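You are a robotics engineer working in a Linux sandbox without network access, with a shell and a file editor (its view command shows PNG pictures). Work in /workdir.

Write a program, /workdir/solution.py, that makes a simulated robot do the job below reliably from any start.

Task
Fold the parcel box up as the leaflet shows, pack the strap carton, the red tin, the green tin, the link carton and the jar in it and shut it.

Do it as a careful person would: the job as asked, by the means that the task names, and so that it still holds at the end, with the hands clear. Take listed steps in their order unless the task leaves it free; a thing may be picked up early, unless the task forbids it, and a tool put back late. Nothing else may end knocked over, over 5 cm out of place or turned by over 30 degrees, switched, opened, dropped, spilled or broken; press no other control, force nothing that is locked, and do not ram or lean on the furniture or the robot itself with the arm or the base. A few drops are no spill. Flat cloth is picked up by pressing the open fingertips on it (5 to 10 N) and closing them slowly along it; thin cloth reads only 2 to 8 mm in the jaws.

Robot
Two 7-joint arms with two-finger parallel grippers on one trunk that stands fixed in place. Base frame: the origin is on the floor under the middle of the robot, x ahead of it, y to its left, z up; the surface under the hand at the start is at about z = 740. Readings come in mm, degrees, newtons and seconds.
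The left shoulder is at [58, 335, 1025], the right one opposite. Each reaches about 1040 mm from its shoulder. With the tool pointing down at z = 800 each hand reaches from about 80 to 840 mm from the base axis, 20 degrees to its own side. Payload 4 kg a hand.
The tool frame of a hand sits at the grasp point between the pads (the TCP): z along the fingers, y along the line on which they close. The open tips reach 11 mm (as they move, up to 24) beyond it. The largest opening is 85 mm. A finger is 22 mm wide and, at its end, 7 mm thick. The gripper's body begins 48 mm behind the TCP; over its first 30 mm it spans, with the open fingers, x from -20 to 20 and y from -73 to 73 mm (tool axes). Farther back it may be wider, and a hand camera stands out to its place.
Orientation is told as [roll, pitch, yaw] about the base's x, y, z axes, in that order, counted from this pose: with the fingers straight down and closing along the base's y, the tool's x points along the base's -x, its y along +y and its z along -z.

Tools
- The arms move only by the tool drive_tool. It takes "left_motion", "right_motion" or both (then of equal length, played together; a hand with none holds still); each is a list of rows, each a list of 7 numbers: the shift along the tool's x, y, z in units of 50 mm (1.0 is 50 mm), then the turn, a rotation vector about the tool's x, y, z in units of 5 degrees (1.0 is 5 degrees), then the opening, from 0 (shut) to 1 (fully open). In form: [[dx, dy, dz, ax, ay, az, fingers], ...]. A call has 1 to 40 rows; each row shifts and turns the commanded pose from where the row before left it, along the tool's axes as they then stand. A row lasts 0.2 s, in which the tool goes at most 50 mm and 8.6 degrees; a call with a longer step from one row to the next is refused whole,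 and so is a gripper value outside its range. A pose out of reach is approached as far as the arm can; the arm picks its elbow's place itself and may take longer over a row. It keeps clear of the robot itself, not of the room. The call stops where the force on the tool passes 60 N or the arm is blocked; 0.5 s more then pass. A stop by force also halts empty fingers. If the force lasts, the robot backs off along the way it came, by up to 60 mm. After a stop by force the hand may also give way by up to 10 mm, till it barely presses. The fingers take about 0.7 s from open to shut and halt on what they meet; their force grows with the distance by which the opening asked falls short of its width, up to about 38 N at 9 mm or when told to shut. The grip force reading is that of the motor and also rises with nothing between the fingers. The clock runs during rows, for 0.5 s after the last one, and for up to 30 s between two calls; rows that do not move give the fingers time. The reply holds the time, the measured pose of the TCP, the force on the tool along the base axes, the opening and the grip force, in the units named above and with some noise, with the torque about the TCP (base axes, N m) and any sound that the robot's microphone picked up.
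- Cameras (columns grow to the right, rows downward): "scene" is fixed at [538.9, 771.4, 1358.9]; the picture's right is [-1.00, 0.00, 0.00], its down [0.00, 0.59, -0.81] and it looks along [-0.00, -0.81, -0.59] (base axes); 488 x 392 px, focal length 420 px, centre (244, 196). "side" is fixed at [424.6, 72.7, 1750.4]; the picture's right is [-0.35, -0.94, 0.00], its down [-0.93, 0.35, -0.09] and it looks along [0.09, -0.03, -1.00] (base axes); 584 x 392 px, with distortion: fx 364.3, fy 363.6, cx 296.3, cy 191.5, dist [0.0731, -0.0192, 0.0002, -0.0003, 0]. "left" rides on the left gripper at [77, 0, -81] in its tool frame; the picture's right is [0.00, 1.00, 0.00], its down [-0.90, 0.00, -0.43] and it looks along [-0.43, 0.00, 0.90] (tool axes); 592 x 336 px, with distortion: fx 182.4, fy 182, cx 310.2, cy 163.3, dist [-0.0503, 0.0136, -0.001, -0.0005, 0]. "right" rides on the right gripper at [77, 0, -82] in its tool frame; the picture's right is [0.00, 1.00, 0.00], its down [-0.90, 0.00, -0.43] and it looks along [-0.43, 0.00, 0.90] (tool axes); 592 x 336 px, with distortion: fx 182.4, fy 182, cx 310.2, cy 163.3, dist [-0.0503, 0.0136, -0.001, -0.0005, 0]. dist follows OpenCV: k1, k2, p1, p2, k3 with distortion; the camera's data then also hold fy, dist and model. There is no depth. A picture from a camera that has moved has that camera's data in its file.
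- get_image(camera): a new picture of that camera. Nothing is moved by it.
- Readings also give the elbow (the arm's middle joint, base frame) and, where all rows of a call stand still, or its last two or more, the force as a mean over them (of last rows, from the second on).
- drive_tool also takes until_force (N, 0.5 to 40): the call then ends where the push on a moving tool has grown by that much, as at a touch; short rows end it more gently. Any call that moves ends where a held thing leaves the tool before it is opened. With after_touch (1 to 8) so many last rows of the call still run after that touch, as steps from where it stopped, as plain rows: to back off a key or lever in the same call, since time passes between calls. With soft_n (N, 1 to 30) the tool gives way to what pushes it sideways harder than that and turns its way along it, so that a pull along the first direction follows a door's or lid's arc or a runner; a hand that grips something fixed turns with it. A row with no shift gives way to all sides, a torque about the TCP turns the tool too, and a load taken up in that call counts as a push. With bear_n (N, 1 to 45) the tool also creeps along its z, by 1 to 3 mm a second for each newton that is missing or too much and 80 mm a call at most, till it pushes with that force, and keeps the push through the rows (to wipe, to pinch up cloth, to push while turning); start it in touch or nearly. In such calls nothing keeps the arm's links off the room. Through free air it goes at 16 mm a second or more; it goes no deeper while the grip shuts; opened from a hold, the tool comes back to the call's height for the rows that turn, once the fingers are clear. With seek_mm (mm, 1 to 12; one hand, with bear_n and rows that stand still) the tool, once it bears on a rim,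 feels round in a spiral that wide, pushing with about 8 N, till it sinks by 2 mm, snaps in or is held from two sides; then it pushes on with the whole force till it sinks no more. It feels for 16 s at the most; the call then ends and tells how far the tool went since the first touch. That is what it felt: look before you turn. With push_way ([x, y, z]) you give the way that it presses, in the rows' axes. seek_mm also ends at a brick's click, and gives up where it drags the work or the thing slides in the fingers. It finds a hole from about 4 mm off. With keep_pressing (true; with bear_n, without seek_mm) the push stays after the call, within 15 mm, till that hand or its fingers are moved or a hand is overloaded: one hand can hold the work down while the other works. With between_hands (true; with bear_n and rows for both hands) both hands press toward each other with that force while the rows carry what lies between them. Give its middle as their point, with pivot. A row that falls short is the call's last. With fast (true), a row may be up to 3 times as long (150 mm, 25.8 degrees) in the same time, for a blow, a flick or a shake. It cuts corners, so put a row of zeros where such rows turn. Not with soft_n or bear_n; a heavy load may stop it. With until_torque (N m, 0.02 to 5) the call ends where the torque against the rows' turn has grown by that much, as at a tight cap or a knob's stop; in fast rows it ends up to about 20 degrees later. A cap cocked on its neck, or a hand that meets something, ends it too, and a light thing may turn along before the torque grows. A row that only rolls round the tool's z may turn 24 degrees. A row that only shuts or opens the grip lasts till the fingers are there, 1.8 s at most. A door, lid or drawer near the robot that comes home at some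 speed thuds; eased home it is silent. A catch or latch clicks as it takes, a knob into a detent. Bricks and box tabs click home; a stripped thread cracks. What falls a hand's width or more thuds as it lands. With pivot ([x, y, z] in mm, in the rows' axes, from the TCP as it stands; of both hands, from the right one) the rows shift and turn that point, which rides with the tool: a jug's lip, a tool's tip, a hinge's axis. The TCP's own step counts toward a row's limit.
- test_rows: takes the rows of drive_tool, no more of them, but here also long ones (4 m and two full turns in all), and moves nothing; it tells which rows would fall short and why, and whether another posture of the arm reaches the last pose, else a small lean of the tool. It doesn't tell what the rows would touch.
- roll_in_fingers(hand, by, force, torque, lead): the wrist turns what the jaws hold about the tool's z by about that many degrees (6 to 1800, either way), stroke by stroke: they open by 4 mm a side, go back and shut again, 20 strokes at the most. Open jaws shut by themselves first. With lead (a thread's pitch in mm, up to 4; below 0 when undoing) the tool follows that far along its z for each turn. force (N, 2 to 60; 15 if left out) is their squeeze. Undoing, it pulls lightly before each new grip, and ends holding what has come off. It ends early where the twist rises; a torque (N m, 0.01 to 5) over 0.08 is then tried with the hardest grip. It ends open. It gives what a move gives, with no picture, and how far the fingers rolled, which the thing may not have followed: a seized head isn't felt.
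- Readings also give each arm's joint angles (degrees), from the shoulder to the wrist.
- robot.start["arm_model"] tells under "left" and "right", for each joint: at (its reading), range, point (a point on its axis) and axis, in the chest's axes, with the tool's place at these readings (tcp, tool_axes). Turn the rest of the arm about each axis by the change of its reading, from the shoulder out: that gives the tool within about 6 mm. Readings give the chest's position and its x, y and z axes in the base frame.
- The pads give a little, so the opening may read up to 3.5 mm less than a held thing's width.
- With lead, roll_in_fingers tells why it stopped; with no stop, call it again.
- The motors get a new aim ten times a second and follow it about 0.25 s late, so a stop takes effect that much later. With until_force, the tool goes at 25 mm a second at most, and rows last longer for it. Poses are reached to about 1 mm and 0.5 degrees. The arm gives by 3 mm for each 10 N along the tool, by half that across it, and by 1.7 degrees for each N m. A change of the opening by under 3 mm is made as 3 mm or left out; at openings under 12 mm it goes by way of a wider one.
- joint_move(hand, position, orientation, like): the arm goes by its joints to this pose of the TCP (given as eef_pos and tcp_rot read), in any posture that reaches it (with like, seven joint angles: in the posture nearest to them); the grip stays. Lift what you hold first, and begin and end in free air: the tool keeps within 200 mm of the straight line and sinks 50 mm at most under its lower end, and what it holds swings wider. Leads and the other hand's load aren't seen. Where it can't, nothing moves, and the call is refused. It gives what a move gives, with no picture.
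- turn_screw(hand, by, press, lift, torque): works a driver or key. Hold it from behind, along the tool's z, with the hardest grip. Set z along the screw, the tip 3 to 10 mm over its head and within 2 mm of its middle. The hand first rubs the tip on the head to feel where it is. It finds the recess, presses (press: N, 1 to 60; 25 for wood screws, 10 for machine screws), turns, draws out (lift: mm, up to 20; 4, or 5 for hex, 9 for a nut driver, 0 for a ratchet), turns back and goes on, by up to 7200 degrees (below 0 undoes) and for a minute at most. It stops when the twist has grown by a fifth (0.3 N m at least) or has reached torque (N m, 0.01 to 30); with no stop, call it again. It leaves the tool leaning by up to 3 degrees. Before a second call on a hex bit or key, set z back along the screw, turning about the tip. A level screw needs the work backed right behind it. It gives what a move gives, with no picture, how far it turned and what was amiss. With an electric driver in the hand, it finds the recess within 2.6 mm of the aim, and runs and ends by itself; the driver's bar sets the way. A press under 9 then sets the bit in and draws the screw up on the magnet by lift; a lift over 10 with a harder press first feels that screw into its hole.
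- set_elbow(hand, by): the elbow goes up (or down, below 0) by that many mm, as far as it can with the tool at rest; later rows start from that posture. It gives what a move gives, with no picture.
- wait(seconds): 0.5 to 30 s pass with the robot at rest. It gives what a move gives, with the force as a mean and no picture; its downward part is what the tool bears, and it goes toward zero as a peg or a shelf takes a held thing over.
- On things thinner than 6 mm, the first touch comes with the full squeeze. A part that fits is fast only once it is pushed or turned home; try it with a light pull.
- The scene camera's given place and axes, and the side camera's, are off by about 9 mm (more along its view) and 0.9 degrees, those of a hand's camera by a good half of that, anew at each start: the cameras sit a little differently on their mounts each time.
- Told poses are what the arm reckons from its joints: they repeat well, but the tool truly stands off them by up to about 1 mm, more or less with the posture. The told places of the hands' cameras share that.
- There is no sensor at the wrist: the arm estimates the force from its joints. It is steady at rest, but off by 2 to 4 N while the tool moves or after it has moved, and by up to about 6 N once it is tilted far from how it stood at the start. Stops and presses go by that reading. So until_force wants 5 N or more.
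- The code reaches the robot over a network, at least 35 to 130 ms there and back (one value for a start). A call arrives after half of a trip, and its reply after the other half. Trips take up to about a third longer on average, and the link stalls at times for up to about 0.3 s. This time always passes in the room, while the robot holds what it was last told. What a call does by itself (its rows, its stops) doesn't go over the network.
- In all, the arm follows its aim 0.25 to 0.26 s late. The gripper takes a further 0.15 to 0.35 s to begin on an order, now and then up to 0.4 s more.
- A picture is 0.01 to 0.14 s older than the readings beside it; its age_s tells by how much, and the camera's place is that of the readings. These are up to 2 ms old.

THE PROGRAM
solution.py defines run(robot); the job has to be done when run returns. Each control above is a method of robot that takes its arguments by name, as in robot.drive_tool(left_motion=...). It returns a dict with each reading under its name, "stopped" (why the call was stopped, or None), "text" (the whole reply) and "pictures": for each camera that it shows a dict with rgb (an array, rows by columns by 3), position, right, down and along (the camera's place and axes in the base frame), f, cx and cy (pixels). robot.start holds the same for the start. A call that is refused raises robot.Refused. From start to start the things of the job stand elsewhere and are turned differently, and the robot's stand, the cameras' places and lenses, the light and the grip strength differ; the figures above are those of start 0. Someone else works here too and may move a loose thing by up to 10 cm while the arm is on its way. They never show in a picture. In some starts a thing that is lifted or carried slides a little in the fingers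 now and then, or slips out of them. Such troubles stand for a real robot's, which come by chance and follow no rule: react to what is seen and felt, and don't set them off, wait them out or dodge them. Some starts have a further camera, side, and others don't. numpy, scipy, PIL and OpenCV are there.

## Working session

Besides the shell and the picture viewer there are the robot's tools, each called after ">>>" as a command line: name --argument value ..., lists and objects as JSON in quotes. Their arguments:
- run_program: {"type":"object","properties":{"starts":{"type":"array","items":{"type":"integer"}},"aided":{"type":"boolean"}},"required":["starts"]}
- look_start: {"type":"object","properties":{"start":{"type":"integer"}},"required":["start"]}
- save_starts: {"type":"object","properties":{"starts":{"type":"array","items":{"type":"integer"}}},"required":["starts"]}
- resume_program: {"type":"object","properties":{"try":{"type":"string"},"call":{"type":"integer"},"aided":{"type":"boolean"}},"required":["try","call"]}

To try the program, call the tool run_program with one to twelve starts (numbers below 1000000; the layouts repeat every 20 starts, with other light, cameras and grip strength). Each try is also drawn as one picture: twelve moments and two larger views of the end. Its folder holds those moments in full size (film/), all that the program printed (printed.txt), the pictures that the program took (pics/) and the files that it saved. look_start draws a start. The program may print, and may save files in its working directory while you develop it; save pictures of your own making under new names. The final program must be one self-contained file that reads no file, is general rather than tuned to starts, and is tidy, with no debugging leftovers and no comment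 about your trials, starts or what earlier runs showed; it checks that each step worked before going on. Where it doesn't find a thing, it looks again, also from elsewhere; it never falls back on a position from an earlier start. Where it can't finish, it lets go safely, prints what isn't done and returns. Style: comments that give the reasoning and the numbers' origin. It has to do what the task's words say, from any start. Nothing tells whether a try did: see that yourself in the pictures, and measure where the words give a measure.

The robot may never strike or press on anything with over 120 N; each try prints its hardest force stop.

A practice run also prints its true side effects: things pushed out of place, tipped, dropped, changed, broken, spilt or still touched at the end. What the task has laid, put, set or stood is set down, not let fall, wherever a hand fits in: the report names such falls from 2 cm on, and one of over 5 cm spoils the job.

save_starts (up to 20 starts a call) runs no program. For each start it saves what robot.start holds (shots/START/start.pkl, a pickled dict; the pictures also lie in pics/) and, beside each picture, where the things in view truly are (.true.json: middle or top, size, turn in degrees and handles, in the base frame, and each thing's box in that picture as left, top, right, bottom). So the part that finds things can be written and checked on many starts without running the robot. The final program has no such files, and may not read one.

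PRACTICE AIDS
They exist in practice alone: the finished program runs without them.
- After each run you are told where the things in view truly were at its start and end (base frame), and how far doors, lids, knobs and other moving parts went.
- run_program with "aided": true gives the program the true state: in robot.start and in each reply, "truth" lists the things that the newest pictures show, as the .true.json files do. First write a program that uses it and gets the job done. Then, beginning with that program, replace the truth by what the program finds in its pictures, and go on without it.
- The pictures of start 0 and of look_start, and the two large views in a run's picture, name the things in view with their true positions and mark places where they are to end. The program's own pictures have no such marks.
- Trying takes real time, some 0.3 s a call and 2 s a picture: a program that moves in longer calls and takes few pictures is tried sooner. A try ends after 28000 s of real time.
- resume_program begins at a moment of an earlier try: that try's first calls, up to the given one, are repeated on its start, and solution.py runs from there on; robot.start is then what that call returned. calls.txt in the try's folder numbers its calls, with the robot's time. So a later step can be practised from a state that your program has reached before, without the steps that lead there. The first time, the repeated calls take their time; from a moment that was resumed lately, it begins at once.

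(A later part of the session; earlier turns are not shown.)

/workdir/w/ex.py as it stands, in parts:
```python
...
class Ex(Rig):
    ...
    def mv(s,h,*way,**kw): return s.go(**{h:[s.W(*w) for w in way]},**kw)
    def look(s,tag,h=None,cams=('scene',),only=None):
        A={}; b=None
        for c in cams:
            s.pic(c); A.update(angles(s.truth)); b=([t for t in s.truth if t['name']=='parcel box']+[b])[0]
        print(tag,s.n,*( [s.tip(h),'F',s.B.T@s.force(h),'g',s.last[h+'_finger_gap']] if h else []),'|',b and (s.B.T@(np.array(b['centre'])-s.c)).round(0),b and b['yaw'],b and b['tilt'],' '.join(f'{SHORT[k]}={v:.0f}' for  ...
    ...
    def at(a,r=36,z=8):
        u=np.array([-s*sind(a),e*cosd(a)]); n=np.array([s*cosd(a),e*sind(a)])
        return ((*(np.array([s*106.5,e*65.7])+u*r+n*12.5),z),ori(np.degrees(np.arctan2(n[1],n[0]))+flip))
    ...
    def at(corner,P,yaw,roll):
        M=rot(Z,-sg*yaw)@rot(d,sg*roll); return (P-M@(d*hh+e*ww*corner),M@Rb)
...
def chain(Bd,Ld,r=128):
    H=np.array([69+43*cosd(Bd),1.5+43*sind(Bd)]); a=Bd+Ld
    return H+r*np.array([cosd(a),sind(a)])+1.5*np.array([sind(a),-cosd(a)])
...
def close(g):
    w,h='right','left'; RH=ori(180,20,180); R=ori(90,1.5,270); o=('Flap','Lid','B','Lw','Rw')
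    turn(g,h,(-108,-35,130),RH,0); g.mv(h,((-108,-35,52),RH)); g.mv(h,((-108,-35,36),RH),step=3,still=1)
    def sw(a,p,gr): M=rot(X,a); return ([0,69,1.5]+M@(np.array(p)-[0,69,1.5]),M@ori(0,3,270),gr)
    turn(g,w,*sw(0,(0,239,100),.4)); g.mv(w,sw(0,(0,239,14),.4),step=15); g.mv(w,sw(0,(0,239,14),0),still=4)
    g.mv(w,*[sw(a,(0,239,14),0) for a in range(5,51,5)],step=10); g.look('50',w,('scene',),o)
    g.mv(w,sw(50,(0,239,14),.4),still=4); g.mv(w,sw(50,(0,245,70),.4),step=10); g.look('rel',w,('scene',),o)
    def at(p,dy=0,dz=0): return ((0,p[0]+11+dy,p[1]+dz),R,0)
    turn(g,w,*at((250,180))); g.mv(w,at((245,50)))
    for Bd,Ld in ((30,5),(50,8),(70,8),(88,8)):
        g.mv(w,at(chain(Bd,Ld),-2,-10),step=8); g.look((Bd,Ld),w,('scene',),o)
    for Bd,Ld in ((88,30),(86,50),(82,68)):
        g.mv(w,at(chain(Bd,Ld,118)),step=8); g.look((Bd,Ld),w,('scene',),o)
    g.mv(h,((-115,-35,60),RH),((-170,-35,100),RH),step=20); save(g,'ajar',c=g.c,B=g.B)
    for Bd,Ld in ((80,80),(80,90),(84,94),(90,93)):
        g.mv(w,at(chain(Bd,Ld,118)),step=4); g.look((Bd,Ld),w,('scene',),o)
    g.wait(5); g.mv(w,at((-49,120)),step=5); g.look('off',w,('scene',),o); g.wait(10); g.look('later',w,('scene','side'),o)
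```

>>> resume_program --try "runs/030_start17" --call 231 --aided true

```text
start 17: the program ran to its end; ended at 505 s after 42 calls; force stops 0; side effects: none; picture: runs/031_start17/film.png
truly, at the start (base frame, mm): parcel box middle [428.0, 11.0, 741.0], turned -94.0 degrees; strap carton middle [389.0, 269.0, 749.0], turned -45.0 degrees; parcel box inside top [430.0, 10.0, 743.0], turned -94.0 degrees; red tin middle [250.0, 263.0, 752.0], turned -135.0 degrees; green tin middle [291.0, -189.0, 752.0], turned 27.0 degrees; link carton middle [473.0, -269.0, 749.0], turned -45.0 degrees; jar middle [443.0, -204.0, 754.0], turned -139.0 degrees; parcel box right back ear middle [510.0, -123.0, 741.0], turned to 0.0 degrees (shut 90.0, open 0.0); parcel box left back ear middle [526.0, 132.0, 741.0], turned to 0.0 degrees (shut 90.0, open 0.0); parcel box right side middle [420.0, -117.0, 741.0], turned to 0.0 degrees (shut 90.0, open 0.0); parcel box left side middle [436.0, 138.0, 741.0], turned to 0.0 degrees (shut 90.0, open 0.0); parcel box right lid wing middle [599.0, -119.0, 741.0], turned to 0.0 degrees (shut 90.0, open 0.0); parcel box left lid wing middle [614.0, 117.0, 741.0], turned to 0.0 degrees (shut 90.0, open 0.0); parcel box right front ear middle [327.0, -111.0, 741.0], turned to -0.0 degrees (shut 90.0, open 0.0); parcel box left front ear middle [344.0, 144.0, 741.0], turned to -0.0 degrees (shut 90.0, open 0.0); parcel box back wall middle [519.0, 5.0, 741.0], turned to -0.0 degrees (shut 90.0, open 0.0)
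truly, at the end (base frame, mm): parcel box middle [378.0, 12.0, 741.0], turned -95.0 degrees; strap carton middle [389.0, 269.0, 749.0], turned -45.0 degrees; parcel box inside top [380.0, 12.0, 743.0], turned -95.0 degrees; red tin middle [250.0, 263.0, 752.0], turned -135.0 degrees; green tin middle [291.0, -189.0, 752.0], turned 27.0 degrees; link carton middle [473.0, -269.0, 749.0], turned -45.0 degrees; jar middle [443.0, -204.0, 754.0], turned -139.0 degrees; parcel box wall top middle [312.0, 18.0, 785.0], turned to 87.3 degrees (shut 90.0, open 0.0); parcel box inner wall middle [316.0, 17.0, 764.0], turned to 91.8 degrees (shut 90.0, open 0.0); parcel box front wall middle [309.0, 18.0, 763.0], turned to 89.3 degrees (shut 90.0, open 0.0); parcel box left side middle [387.0, 119.0, 763.0], turned to 88.9 degrees (shut 90.0, open 0.0); parcel box right side middle [369.0, -94.0, 763.0], turned to 89.0 degrees (shut 90.0, open 0.0); parcel box left back ear middle [453.0, 89.0, 763.0], turned to 85.7 degrees (shut 90.0, open 0.0); parcel box right back ear middle [439.0, -76.0, 763.0], turned to 85.1 degrees (shut 90.0, open 0.0); parcel box back wall middle [468.0, 4.0, 745.0], turned to 9.9 degrees (shut 90.0, open 0.0); parcel box left lid wing middle [562.0, 98.0, 774.0], turned to 92.4 degrees (shut 90.0, open 0.0)
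truly, parts that move: parcel box right back ear turns from 90 (shut) to 0 (open) degrees: 0 at the start, 0 to 85.1 on the way, 85.1 at the end; parcel box left back ear turns from 90 (shut) to 0 (open) degrees: 0 at the start, 0 to 85.7 on the way, 85.7 at the end; parcel box right side turns from 90 (shut) to 0 (open) degrees: 0 at the start, 0 to 89.1 on the way, 89 at the end; parcel box left side turns from 90 (shut) to 0 (open) degrees: 0 at the start, 0 to 89 on the way, 88.9 at the end; parcel box right lid wing turns from 90 (shut) to 0 (open) degrees: 0 at the start, 0 to 94.5 on the way, 94.5 at the end; parcel box left lid wing turns from 90 (shut) to 0 (open) degrees: 0 at the start, 0 to 92.5 on the way, 92.4 at the end; parcel box right front ear turns from 90 (shut) to 0 (open) degrees: -0 at the start, -0 to 89.5 on the way, 89.5 at the end; parcel box left front ear turns from 90 (shut) to 0 (open) degrees: -0 at the start, -0 to 89.5 on the way, 89.5 at the end
50 239 [ -0.5 169.1 140.4] F [-3.2  0.1 -1. ] g 3.3 | [0. 0. 2.] -95.0 0 Flap=90 Lid=12 Lw=92 Rw=94
rel 242 [ -0.4 130.7 180.6] F [-0.8  1.   2.3] g 34.0 | [1. 0. 2.] -95.0 0 B=10 Lid=-2 Flap=91
(30, 5) 246 [ -0.4 221.7  85.9] F [-0.2 -1.6  2.7] g 0.0 | [1. 0. 2.] -95.0 0 Flap=91 Lid=-2 Lw=92
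(50, 8) 248 [ -0.  174.8 133.2] F [ 1.7 -2.4 -0.1] g 0.0 | [1. 0. 2.] -95.0 0 Flap=91 Lid=-2 Lw=92
(70, 8) 250 [ -1.3 120.6 158.7] F [-0.3 -1.3 -2.3] g 0.0 | [1. 0. 2.] -95.0 0 Lid=-2 B=10 Flap=91
(88, 8) 252 [ -0.5  67.4 163.2] F [ 0.4 -1.3  1. ] g 0.0 | [1. 0. 2.] -95.0 0 B=10 Lid=-2
(88, 30) 254 [  0.1  27.1 150.9] F [1.7 0.7 1.5] g 0.0 | [1. 0. 2.] -95.0 0 B=10
(86, 50) 256 [ -1.   -1.4 129.3] F [-0.7  0.1  0.8] g 0.0 | [1. 0. 2.] -95.0 0 
(82, 68) 258 [ -0.3 -16.3 105.1] F [-0.4 -0.   1.2] g 0.0 | [1. 0. 2.] -95.0 0 
CHECKPOINT ajar 031_start17 259
(80, 80) 261 [ -0.5 -23.4  86.9] F [0.2 0.5 0.8] g 0.0 | [1. 0. 1.] -95.0 0 
(80, 90) 263 [ -1.  -28.7  66.7] F [ 1.5 -1.8  1.6] g 0.0 | [1. 0. 1.] -95.0 0 
(84, 94) 265 [ -1.  -33.9  51. ] F [ 0.5 -1.6  1.2] g 0.0 | [1. 0. 1.] -95.0 0 
(90, 93) 267 [ -0.5 -38.3  40.5] F [-0.5 -0.9  2.1] g 0.0 | [1. 0. 1.] -95.0 0 
off 270 [ -0.4 -38.1 121. ] F [ 1.2 -2.   1.8] g 0.0 | [1. 0. 1.] -95.0 0 
later 273 [ -0.3 -38.2 120.6] F [ 1.2 -2.   1.8] g 0.0 | [1. 0. 1.] -95.0 0
```

```bash
cd /workdir; python3 - <<'E'
s=open('w/ex.py').read()
s=s.replace("""g.mv(w,at((245,50)))
    for Bd,Ld in ((30,5),(50,8),(70,8),(88,8)):
        g.mv(w,at(chain(Bd,Ld),-2,-10),step=8); g.look((Bd,Ld),w,('scene',),o)""","""g.mv(w,at((250,12)))
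    for Bd,Ld in ((10,0),(20,3),(30,5),(50,8),(70,8),(88,8)):
        g.mv(w,at(chain(Bd,Ld),-4,-12),step=8); g.look((Bd,Ld),w,('scene','side'),o)""")
s=s.replace("g.look((Bd,Ld),w,('scene',),o)","g.look((Bd,Ld),w,('scene','side'),o)").replace("g.look('off',w,('scene',),o)","g.look('off',w,('scene','side'),o)")
open('w/ex.py','w').write(s)
E
```

```text
(no output)
```

>>> resume_program --try "runs/030_start17" --call 231 --aided true

```text
start 17: the program ran to its end; ended at 508 s after 60 calls; force stops 1, the hardest at 63 N; side effects: post lid is still touched; picture: runs/032_start17/film.png
truly, at the start (base frame, mm): parcel box middle [428.0, 11.0, 741.0], turned -94.0 degrees; strap carton middle [389.0, 269.0, 749.0], turned -45.0 degrees; parcel box inside top [430.0, 10.0, 743.0], turned -94.0 degrees; red tin middle [250.0, 263.0, 752.0], turned -135.0 degrees; green tin middle [291.0, -189.0, 752.0], turned 27.0 degrees; link carton middle [473.0, -269.0, 749.0], turned -45.0 degrees; jar middle [443.0, -204.0, 754.0], turned -139.0 degrees; parcel box right back ear middle [510.0, -123.0, 741.0], turned to 0.0 degrees (shut 90.0, open 0.0); parcel box left back ear middle [526.0, 132.0, 741.0], turned to 0.0 degrees (shut 90.0, open 0.0); parcel box right side middle [420.0, -117.0, 741.0], turned to 0.0 degrees (shut 90.0, open 0.0); parcel box left side middle [436.0, 138.0, 741.0], turned to 0.0 degrees (shut 90.0, open 0.0); parcel box right lid wing middle [599.0, -119.0, 741.0], turned to 0.0 degrees (shut 90.0, open 0.0); parcel box left lid wing middle [614.0, 117.0, 741.0], turned to 0.0 degrees (shut 90.0, open 0.0); parcel box right front ear middle [327.0, -111.0, 741.0], turned to -0.0 degrees (shut 90.0, open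 0.0); parcel box left front ear middle [344.0, 144.0, 741.0], turned to -0.0 degrees (shut 90.0, open 0.0); parcel box back wall middle [519.0, 5.0, 741.0], turned to -0.0 degrees (shut 90.0, open 0.0)
truly, at the end (base frame, mm): parcel box middle [319.0, 15.0, 741.0], turned -96.0 degrees; strap carton middle [389.0, 269.0, 749.0], turned -45.0 degrees; parcel box inside top [321.0, 15.0, 743.0], turned -96.0 degrees; red tin middle [250.0, 263.0, 752.0], turned -135.0 degrees; green tin middle [291.0, -189.0, 752.0], turned 27.0 degrees; link carton middle [473.0, -269.0, 749.0], turned -45.0 degrees; jar middle [443.0, -204.0, 754.0], turned -139.0 degrees; parcel box lid flap middle [298.0, 17.0, 863.0], turned to 87.0 degrees (shut 90.0, open 0.0); parcel box lid middle [355.0, 11.0, 829.0], turned to 60.1 degrees (shut 90.0, open 0.0); parcel box left lid wing middle [353.0, 113.0, 820.0], turned to 92.4 degrees (shut 90.0, open 0.0); parcel box right lid wing middle [331.0, -88.0, 820.0], turned to 94.5 degrees (shut 90.0, open 0.0); parcel box left side middle [331.0, 121.0, 763.0], turned to 89.6 degrees (shut 90.0, open 0.0); parcel box wall top middle [254.0, 22.0, 784.0], turned to 94.0 degrees (shut 90.0, open 0.0); parcel box back wall middle [394.0, 7.0, 762.0], turned to 74.0 degrees (shut 90.0, open 0.0); parcel box inner wall middle [258.0, 22.0, 763.0], turned to 85.0 degrees (shut 90.0, open 0.0); parcel box left back ear middle [394.0, 90.0, 763.0], turned to 88.3 degrees (shut 90.0, open 0.0)
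truly, parts that move: parcel box right back ear turns from 90 (shut) to 0 (open) degrees: 0 at the start, 0 to 85.1 on the way, 85.1 at the end; parcel box left back ear turns from 90 (shut) to 0 (open) degrees: 0 at the start, 0 to 90.1 on the way, 88.3 at the end; parcel box right side turns from 90 (shut) to 0 (open) degrees: 0 at the start, 0 to 0 on the way, 0 at the end; parcel box left side turns from 90 (shut) to 0 (open) degrees: 0 at the start, 0 to 89.6 on the way, 89.6 at the end; parcel box right lid wing turns from 90 (shut) to 0 (open) degrees: 0 at the start, 0 to 94.5 on the way, 94.5 at the end; parcel box left lid wing turns from 90 (shut) to 0 (open) degrees: 0 at the start, 0 to 92.5 on the way, 92.4 at the end; parcel box right front ear turns from 90 (shut) to 0 (open) degrees: -0 at the start, -0 to 89.6 on the way, 89.5 at the end; parcel box left front ear turns from 90 (shut) to 0 (open) degrees: -0 at the start, -0 to -0 on the way, -0 at the end
50 239 [ -0.5 169.1 140.4] F [-3.2  0.1 -1. ] g 3.3 | [0. 0. 2.] -95.0 0 Flap=90 Lid=12 Lw=92 Rw=94
rel 242 [ -0.4 130.7 180.6] F [-0.8  1.   2.3] g 34.0 | [1. 0. 2.] -95.0 0 B=10 Lid=-2 Flap=91
(10, 0) 247 [  2.1 249.5  20.2] F [3.1 4.6 2.8] g 0.0 | [ 1. -1.  2.] -95.0 0 Flap=91 Lid=-2 Lw=92 Rw=94
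(20, 3) 250 [  2.3 238.8  55.3] F [3.2 5.7 3.7] g 0.0 | [ 1. -1.  2.] -95.0 0 Flap=91 Lid=3 Lw=92 Rw=94
(30, 5) 253 [  1.3 222.3  86.1] F [2.5 2.1 3.2] g 0.0 | [ 1. -2.  2.] -95.0 0 Flap=91 Lid=7 Lw=92 Rw=94
(50, 8) 256 [ -0.9 172.7 131.3] F [1.4 0.5 0.1] g 0.0 | [ 1. -2.  2.] -96.0 0 Flap=91 Lid=12 Lw=92 Rw=94
(70, 8) 259 [ -0.8 119.2 156.3] F [0.4 1.8 0.8] g 0.0 | [ 1. -2.  2.] -96.0 0 Flap=91 Lid=11 Lw=92 Rw=94
(88, 8) 262 [ -0.6  66.1 161.5] F [-0.2 -0.6  0. ] g 0.0 | [ 1. -3.  2.] -96.0 0 Flap=91 Lid=10 Lw=92 Rw=94
(88, 30) 265 [ -0.5  27.9 150.7] F [-0.6  1.6  1.2] g 0.0 | [ 2. -3.  2.] -96.0 0 Flap=91 Lw=92 Lid=25 Rw=94
(86, 50) 268 [ -0.5  -1.  128.9] F [-0.4  0.3  2. ] g 0.0 | [ 2. -3.  2.] -96.0 0 Flap=91 Lw=92 Lid=43 Rw=94
(82, 68) 271 [ -0.5 -16.2 106.2] F [ 2.1 -0.8  2. ] g 0.0 | [ 2. -3.  2.] -96.0 0 Lw=92 Flap=91 Lid=57 Rw=94
CHECKPOINT ajar 032_start17 272
(80, 80) 275 [ -0.4 -22.8  87.2] F [ 0.4 -0.5  1.9] g 0.0 | [ 2. -5.  1.] -96.0 0 Flap=91 Lid=67 Lw=92 Rw=94 B=91
(80, 90) 278 [ -1.2 -26.   74.9] F [ 1.5  1.4 18.3] g 0.0 | [ 2. -5.  1.] -96.0 0 Lid=74 Flap=91 Lw=92 Rw=94 B=90
(84, 94) 281 [ -1.1 -23.2  73.8] F [ 2.1 11.1 46.9] g 0.0 | [ 2. -5.  1.] -96.0 0 Lid=78 Flap=86 Lw=92 Rw=94 B=86
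  TXT ['stops so far: 1, the hardest at 63 N', 'stopped in row 3 (right hand): the force on the tool passed its limit at 63 N (the readings are from after the stop); the commanded pose is now the measured one']
(90, 93) 284 [ -1.1 -23.1  74.2] F [-1.1 -3.1  5. ] g 0.0 | [ 2. -7.  1.] -96.0 0 Lid=77 Flap=87 Lw=92 B=87 Rw=94
  TXT ['stops so far: 1, the hardest at 63 N']
off 288 [  0.1 -37.6 119. ] F [-0.4 -0.1  1.1] g 0.0 | [  2. -59.   1.] -96.0 0 Flap=87 Lid=60 Lw=92 Rw=94 B=74
later 291 [  0.2 -37.5 118.8] F [-0.5 -0.2  1.1] g 0.0 | [  2. -59.   1.] -96.0 0 Flap=87 Lid=60 Lw=92 Rw=94 B=74
```

```bash
cd /workdir; ls; ls w; cat solution.py; cat w/dev.py
```

```text
pics
runs
shots
solution.py
start0
w
__pycache__
a.png
all_scene0.png
all_scene1.png
all_side0.png
all_side1.png
b.png
c.png
ck_ajar.pkl
ck_dragged.pkl
ck_ears.pkl
ck_flap.pkl
ck_front.pkl
ck_front2.pkl
ck_over.pkl
ck_pinched.pkl
ck_rolled.pkl
ck_sides.pkl
ck_up.pkl
ck_wings.pkl
dev.py
ex.py
grip.png
mont.py
ortho.npy
outl.py
q18.pkl
rect.py
t.py
t2.py
truth17.pkl
up.py
import sys; sys.path.insert(0,'/workdir/w')
from ex import *
def run(robot):
    g=Ex(robot); d=load(g,'flap'); g.frame(d['c'],d['B'])
    close(g)
import numpy as np, pickle, time
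from scipy.spatial.transform import Rotation as Rot, Slerp
np.set_printoptions(precision=1,suppress=True,linewidth=200)
R0=np.diag([-1.,1,-1])
def rpy2R(r): return Rot.from_euler('xyz',r,degrees=True).as_matrix()@R0
def R2rpy(R): return Rot.from_matrix(R@R0).as_euler('xyz',degrees=True)
def rot(axis,deg):
    a=np.array(axis,float); return Rot.from_rotvec(a/np.linalg.norm(a)*np.radians(deg)).as_matrix()
X,Y,Z=np.eye(3)
class Rig:
    def __init__(s,robot):
        s.r=robot; s.last=robot.start; s.cmd={}; s.g={}; s.n=0
        for h in ('left','right'):
            s.sync(h); s.g[h]=min(1,s.last[h+'_finger_gap']/85.)
    def pose(s,h): return np.array(s.last[h+'_eef_pos'],float),rpy2R(s.last[h+'_tcp_rot'])
    def sync(s,h): s.cmd[h]=s.pose(h)
    def force(s,h): return np.array(s.last.get(h+'_mean force',s.last[h+'_ft_force']))
    def rows(s,h,way,step,turn):
        p,R=s.cmd[h]; g=s.g[h]; segs=[]
        for w in way:
            q=np.array(w[0],float) if w[0] is not None else p; Q=w[1] if len(w)>1 and w[1] is not None else R; k=w[2] if len(w)>2 and w[2] is not None else g
            n=max(1,int(np.ceil(max(np.linalg.norm(q-p)/step,np.degrees(Rot.from_matrix(R.T@Q).magnitude())/turn)-1e-6)))
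            segs.append((p,R,g,q,Q,k,n)); p,R,g=q,Q,k
        return segs
    def go(s,left=None,right=None,step=40,turn=8,still=0,**kw):
        W={h:w for h,w in (('left',left),('right',right)) if w is not None}
        S={h:s.rows(h,w,step,turn) for h,w in W.items()}
        m=max(len(v) for v in S.values()); rows={h:[] for h in W}
        for i in range(m):
            n=max(v[i][6] for v in S.values() if i<len(v))
            for h,v in S.items():
                if i>=len(v): rows[h]+=[[0,0,0,0,0,0,v[-1][5]]]*n; continue
                p,R,g,q,Q,k,_=v[i]; rv=Rot.from_matrix(R.T@Q).as_rotvec()/n
                for j in range(n):
                    Rj=R@Rot.from_rotvec(rv*j).as_matrix()
                    rows[h].append([float(a) for a in (*(Rj.T@(q-p)/n/50),*(np.degrees(rv)/5),k)])
        for h,v in S.items():
            rows[h]+=[[0,0,0,0,0,0,v[-1][5]]]*still
            s.cmd[h]=(v[-1][3],v[-1][4]); s.g[h]=v[-1][5]
        N=len(next(iter(rows.values())))
        for i in range(0,N,40):
            s.last=s.r.drive_tool(**{h+'_motion':r[i:i+40] for h,r in rows.items()},**kw); s.n+=1
            extra=[l for l in s.last['text'].split('\n') if not l.startswith(('time_s','left_','right_','chest','left joints','right joints'))]
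            if extra: print('  TXT',extra)
            if s.last['stopped']:
                for h in W: s.sync(h)
                if 'left the tool' in s.last['stopped']: return s.go(**{h:[(v[-1][3],v[-1][4],v[-1][5])] for h,v in S.items()},step=step,turn=turn,still=still,**kw)
                break
        return s.last
    def jm(s,h,p,R,**kw):
        s.last=s.r.joint_move(hand=h,position=[float(a) for a in p],orientation=[float(a) for a in R2rpy(R)],**kw); s.sync(h); s.n+=1
    def pic(s,c,name=None):
        r=s.r.get_image(camera=c); s.n+=1; s.truth=r.get('truth'); p=r['pictures'][c]
        if name: pickle.dump(dict(p,pose={h:s.pose(h) for h in ('left','right')},truth=s.truth),open(name+'.pkl','wb'))
        return p
    def say(s,tag=''):
        print(tag,s.n,'t',s.last['time_s'],*[f"{h[0]}: err{s.pose(h)[0]-s.cmd[h][0]} z{s.pose(h)[0][2]:.1f} F{s.force(h)} g{s.last[h+'_finger_gap']}" for h in ('left','right')], s.last.get('sound',''))
LOC={'left side':(-128.1,0),'right side':(128.1,0),'front wall':(0,-90.9),'back wall':(0,90.9)}
def angles(truth):
    return {t['name'][11:]:t['now'] for t in truth if 'moves' in t}
def boxpose(truth):
    T={t['name']:t for t in truth}; b=T['parcel box']
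    return np.array([*b['centre'][:2],740.]),rot(Z,b['yaw'])

def fitbox(truth):
    T={t['name']:t for t in truth}; b=T['parcel box']
    L={'parcel box':(0,0),'parcel box left side':(-128,0),'parcel box right side':(128,0),'parcel box front wall':(0,-90.7),'parcel box back wall':(0,90.7),'parcel box lid':(0,176.3),'parcel box lid flap':(0,257.3),'parcel box left back ear':(-128,90.2),'parcel box right back ear':(128,90.2),'parcel box left front ear':(-128,-92.8),'parcel box right front ear':(128,-92.8),'parcel box left lid wing':(-118.3,179),'parcel box right lid wing':(118.3,179)}
    A=np.array([L[n] for n in T if n in L]); P=np.array([T[n]['centre'][:2] for n in T if n in L])
    a=A-A.mean(0); p=P-P.mean(0); th=np.degrees(np.arctan2((a[:,0]*p[:,1]-a[:,1]*p[:,0]).sum(),(a*p).sum()))
    B=rot(Z,th); c=P.mean(0)-B[:2,:2]@A.mean(0)
    return np.array([*c,740.]),B
def st(g,tag='',cams=('side',)):
    A={}
    for c in cams:
        g.pic(c); A.update(angles(g.truth)); b=[t for t in g.truth if t['name']=='parcel box']
    print(tag,'|',[(t['centre'],t['yaw'],t['tilt']) for t in b],{k:v for k,v in A.items() if abs(v)>0.6})

import os
def save(g,name,**kw):
    pickle.dump(dict(cmd=g.cmd,g=g.g,n=g.n,**kw),open(f'/workdir/w/ck_{name}.pkl','wb')); print('CHECKPOINT',name,os.path.basename(os.getcwd()),g.n)
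def load(g,name):
    d=pickle.load(open(f'/workdir/w/ck_{name}.pkl','rb')); g.cmd=d['cmd']; g.g=d['g']; g.n=d['n']; return d
def reach(g):
    "how far the tips lie beyond the TCP at opening g (0..1)"
    s=np.array([0,.25,.5,.75,1]); return float(np.interp(g,s,[24.1,23.3,21,17,11]))

def project(p,P):
    d=np.asarray(P,float)-p['position']; z=d@p['along']; x=d@p['right']/z; y=d@p['down']/z
    if 'dist' in p:
        k1,k2,p1,p2,k3=p['dist']; r=x*x+y*y; f=1+r*(k1+r*(k2+r*k3))
        x,y=x*f+2*p1*x*y+p2*(r+2*x*x),y*f+p1*(r+2*y*y)+2*p2*x*y
    return np.stack([p['f']*x+p['cx'],p.get('fy',p['f'])*y+p['cy']],-1)
```

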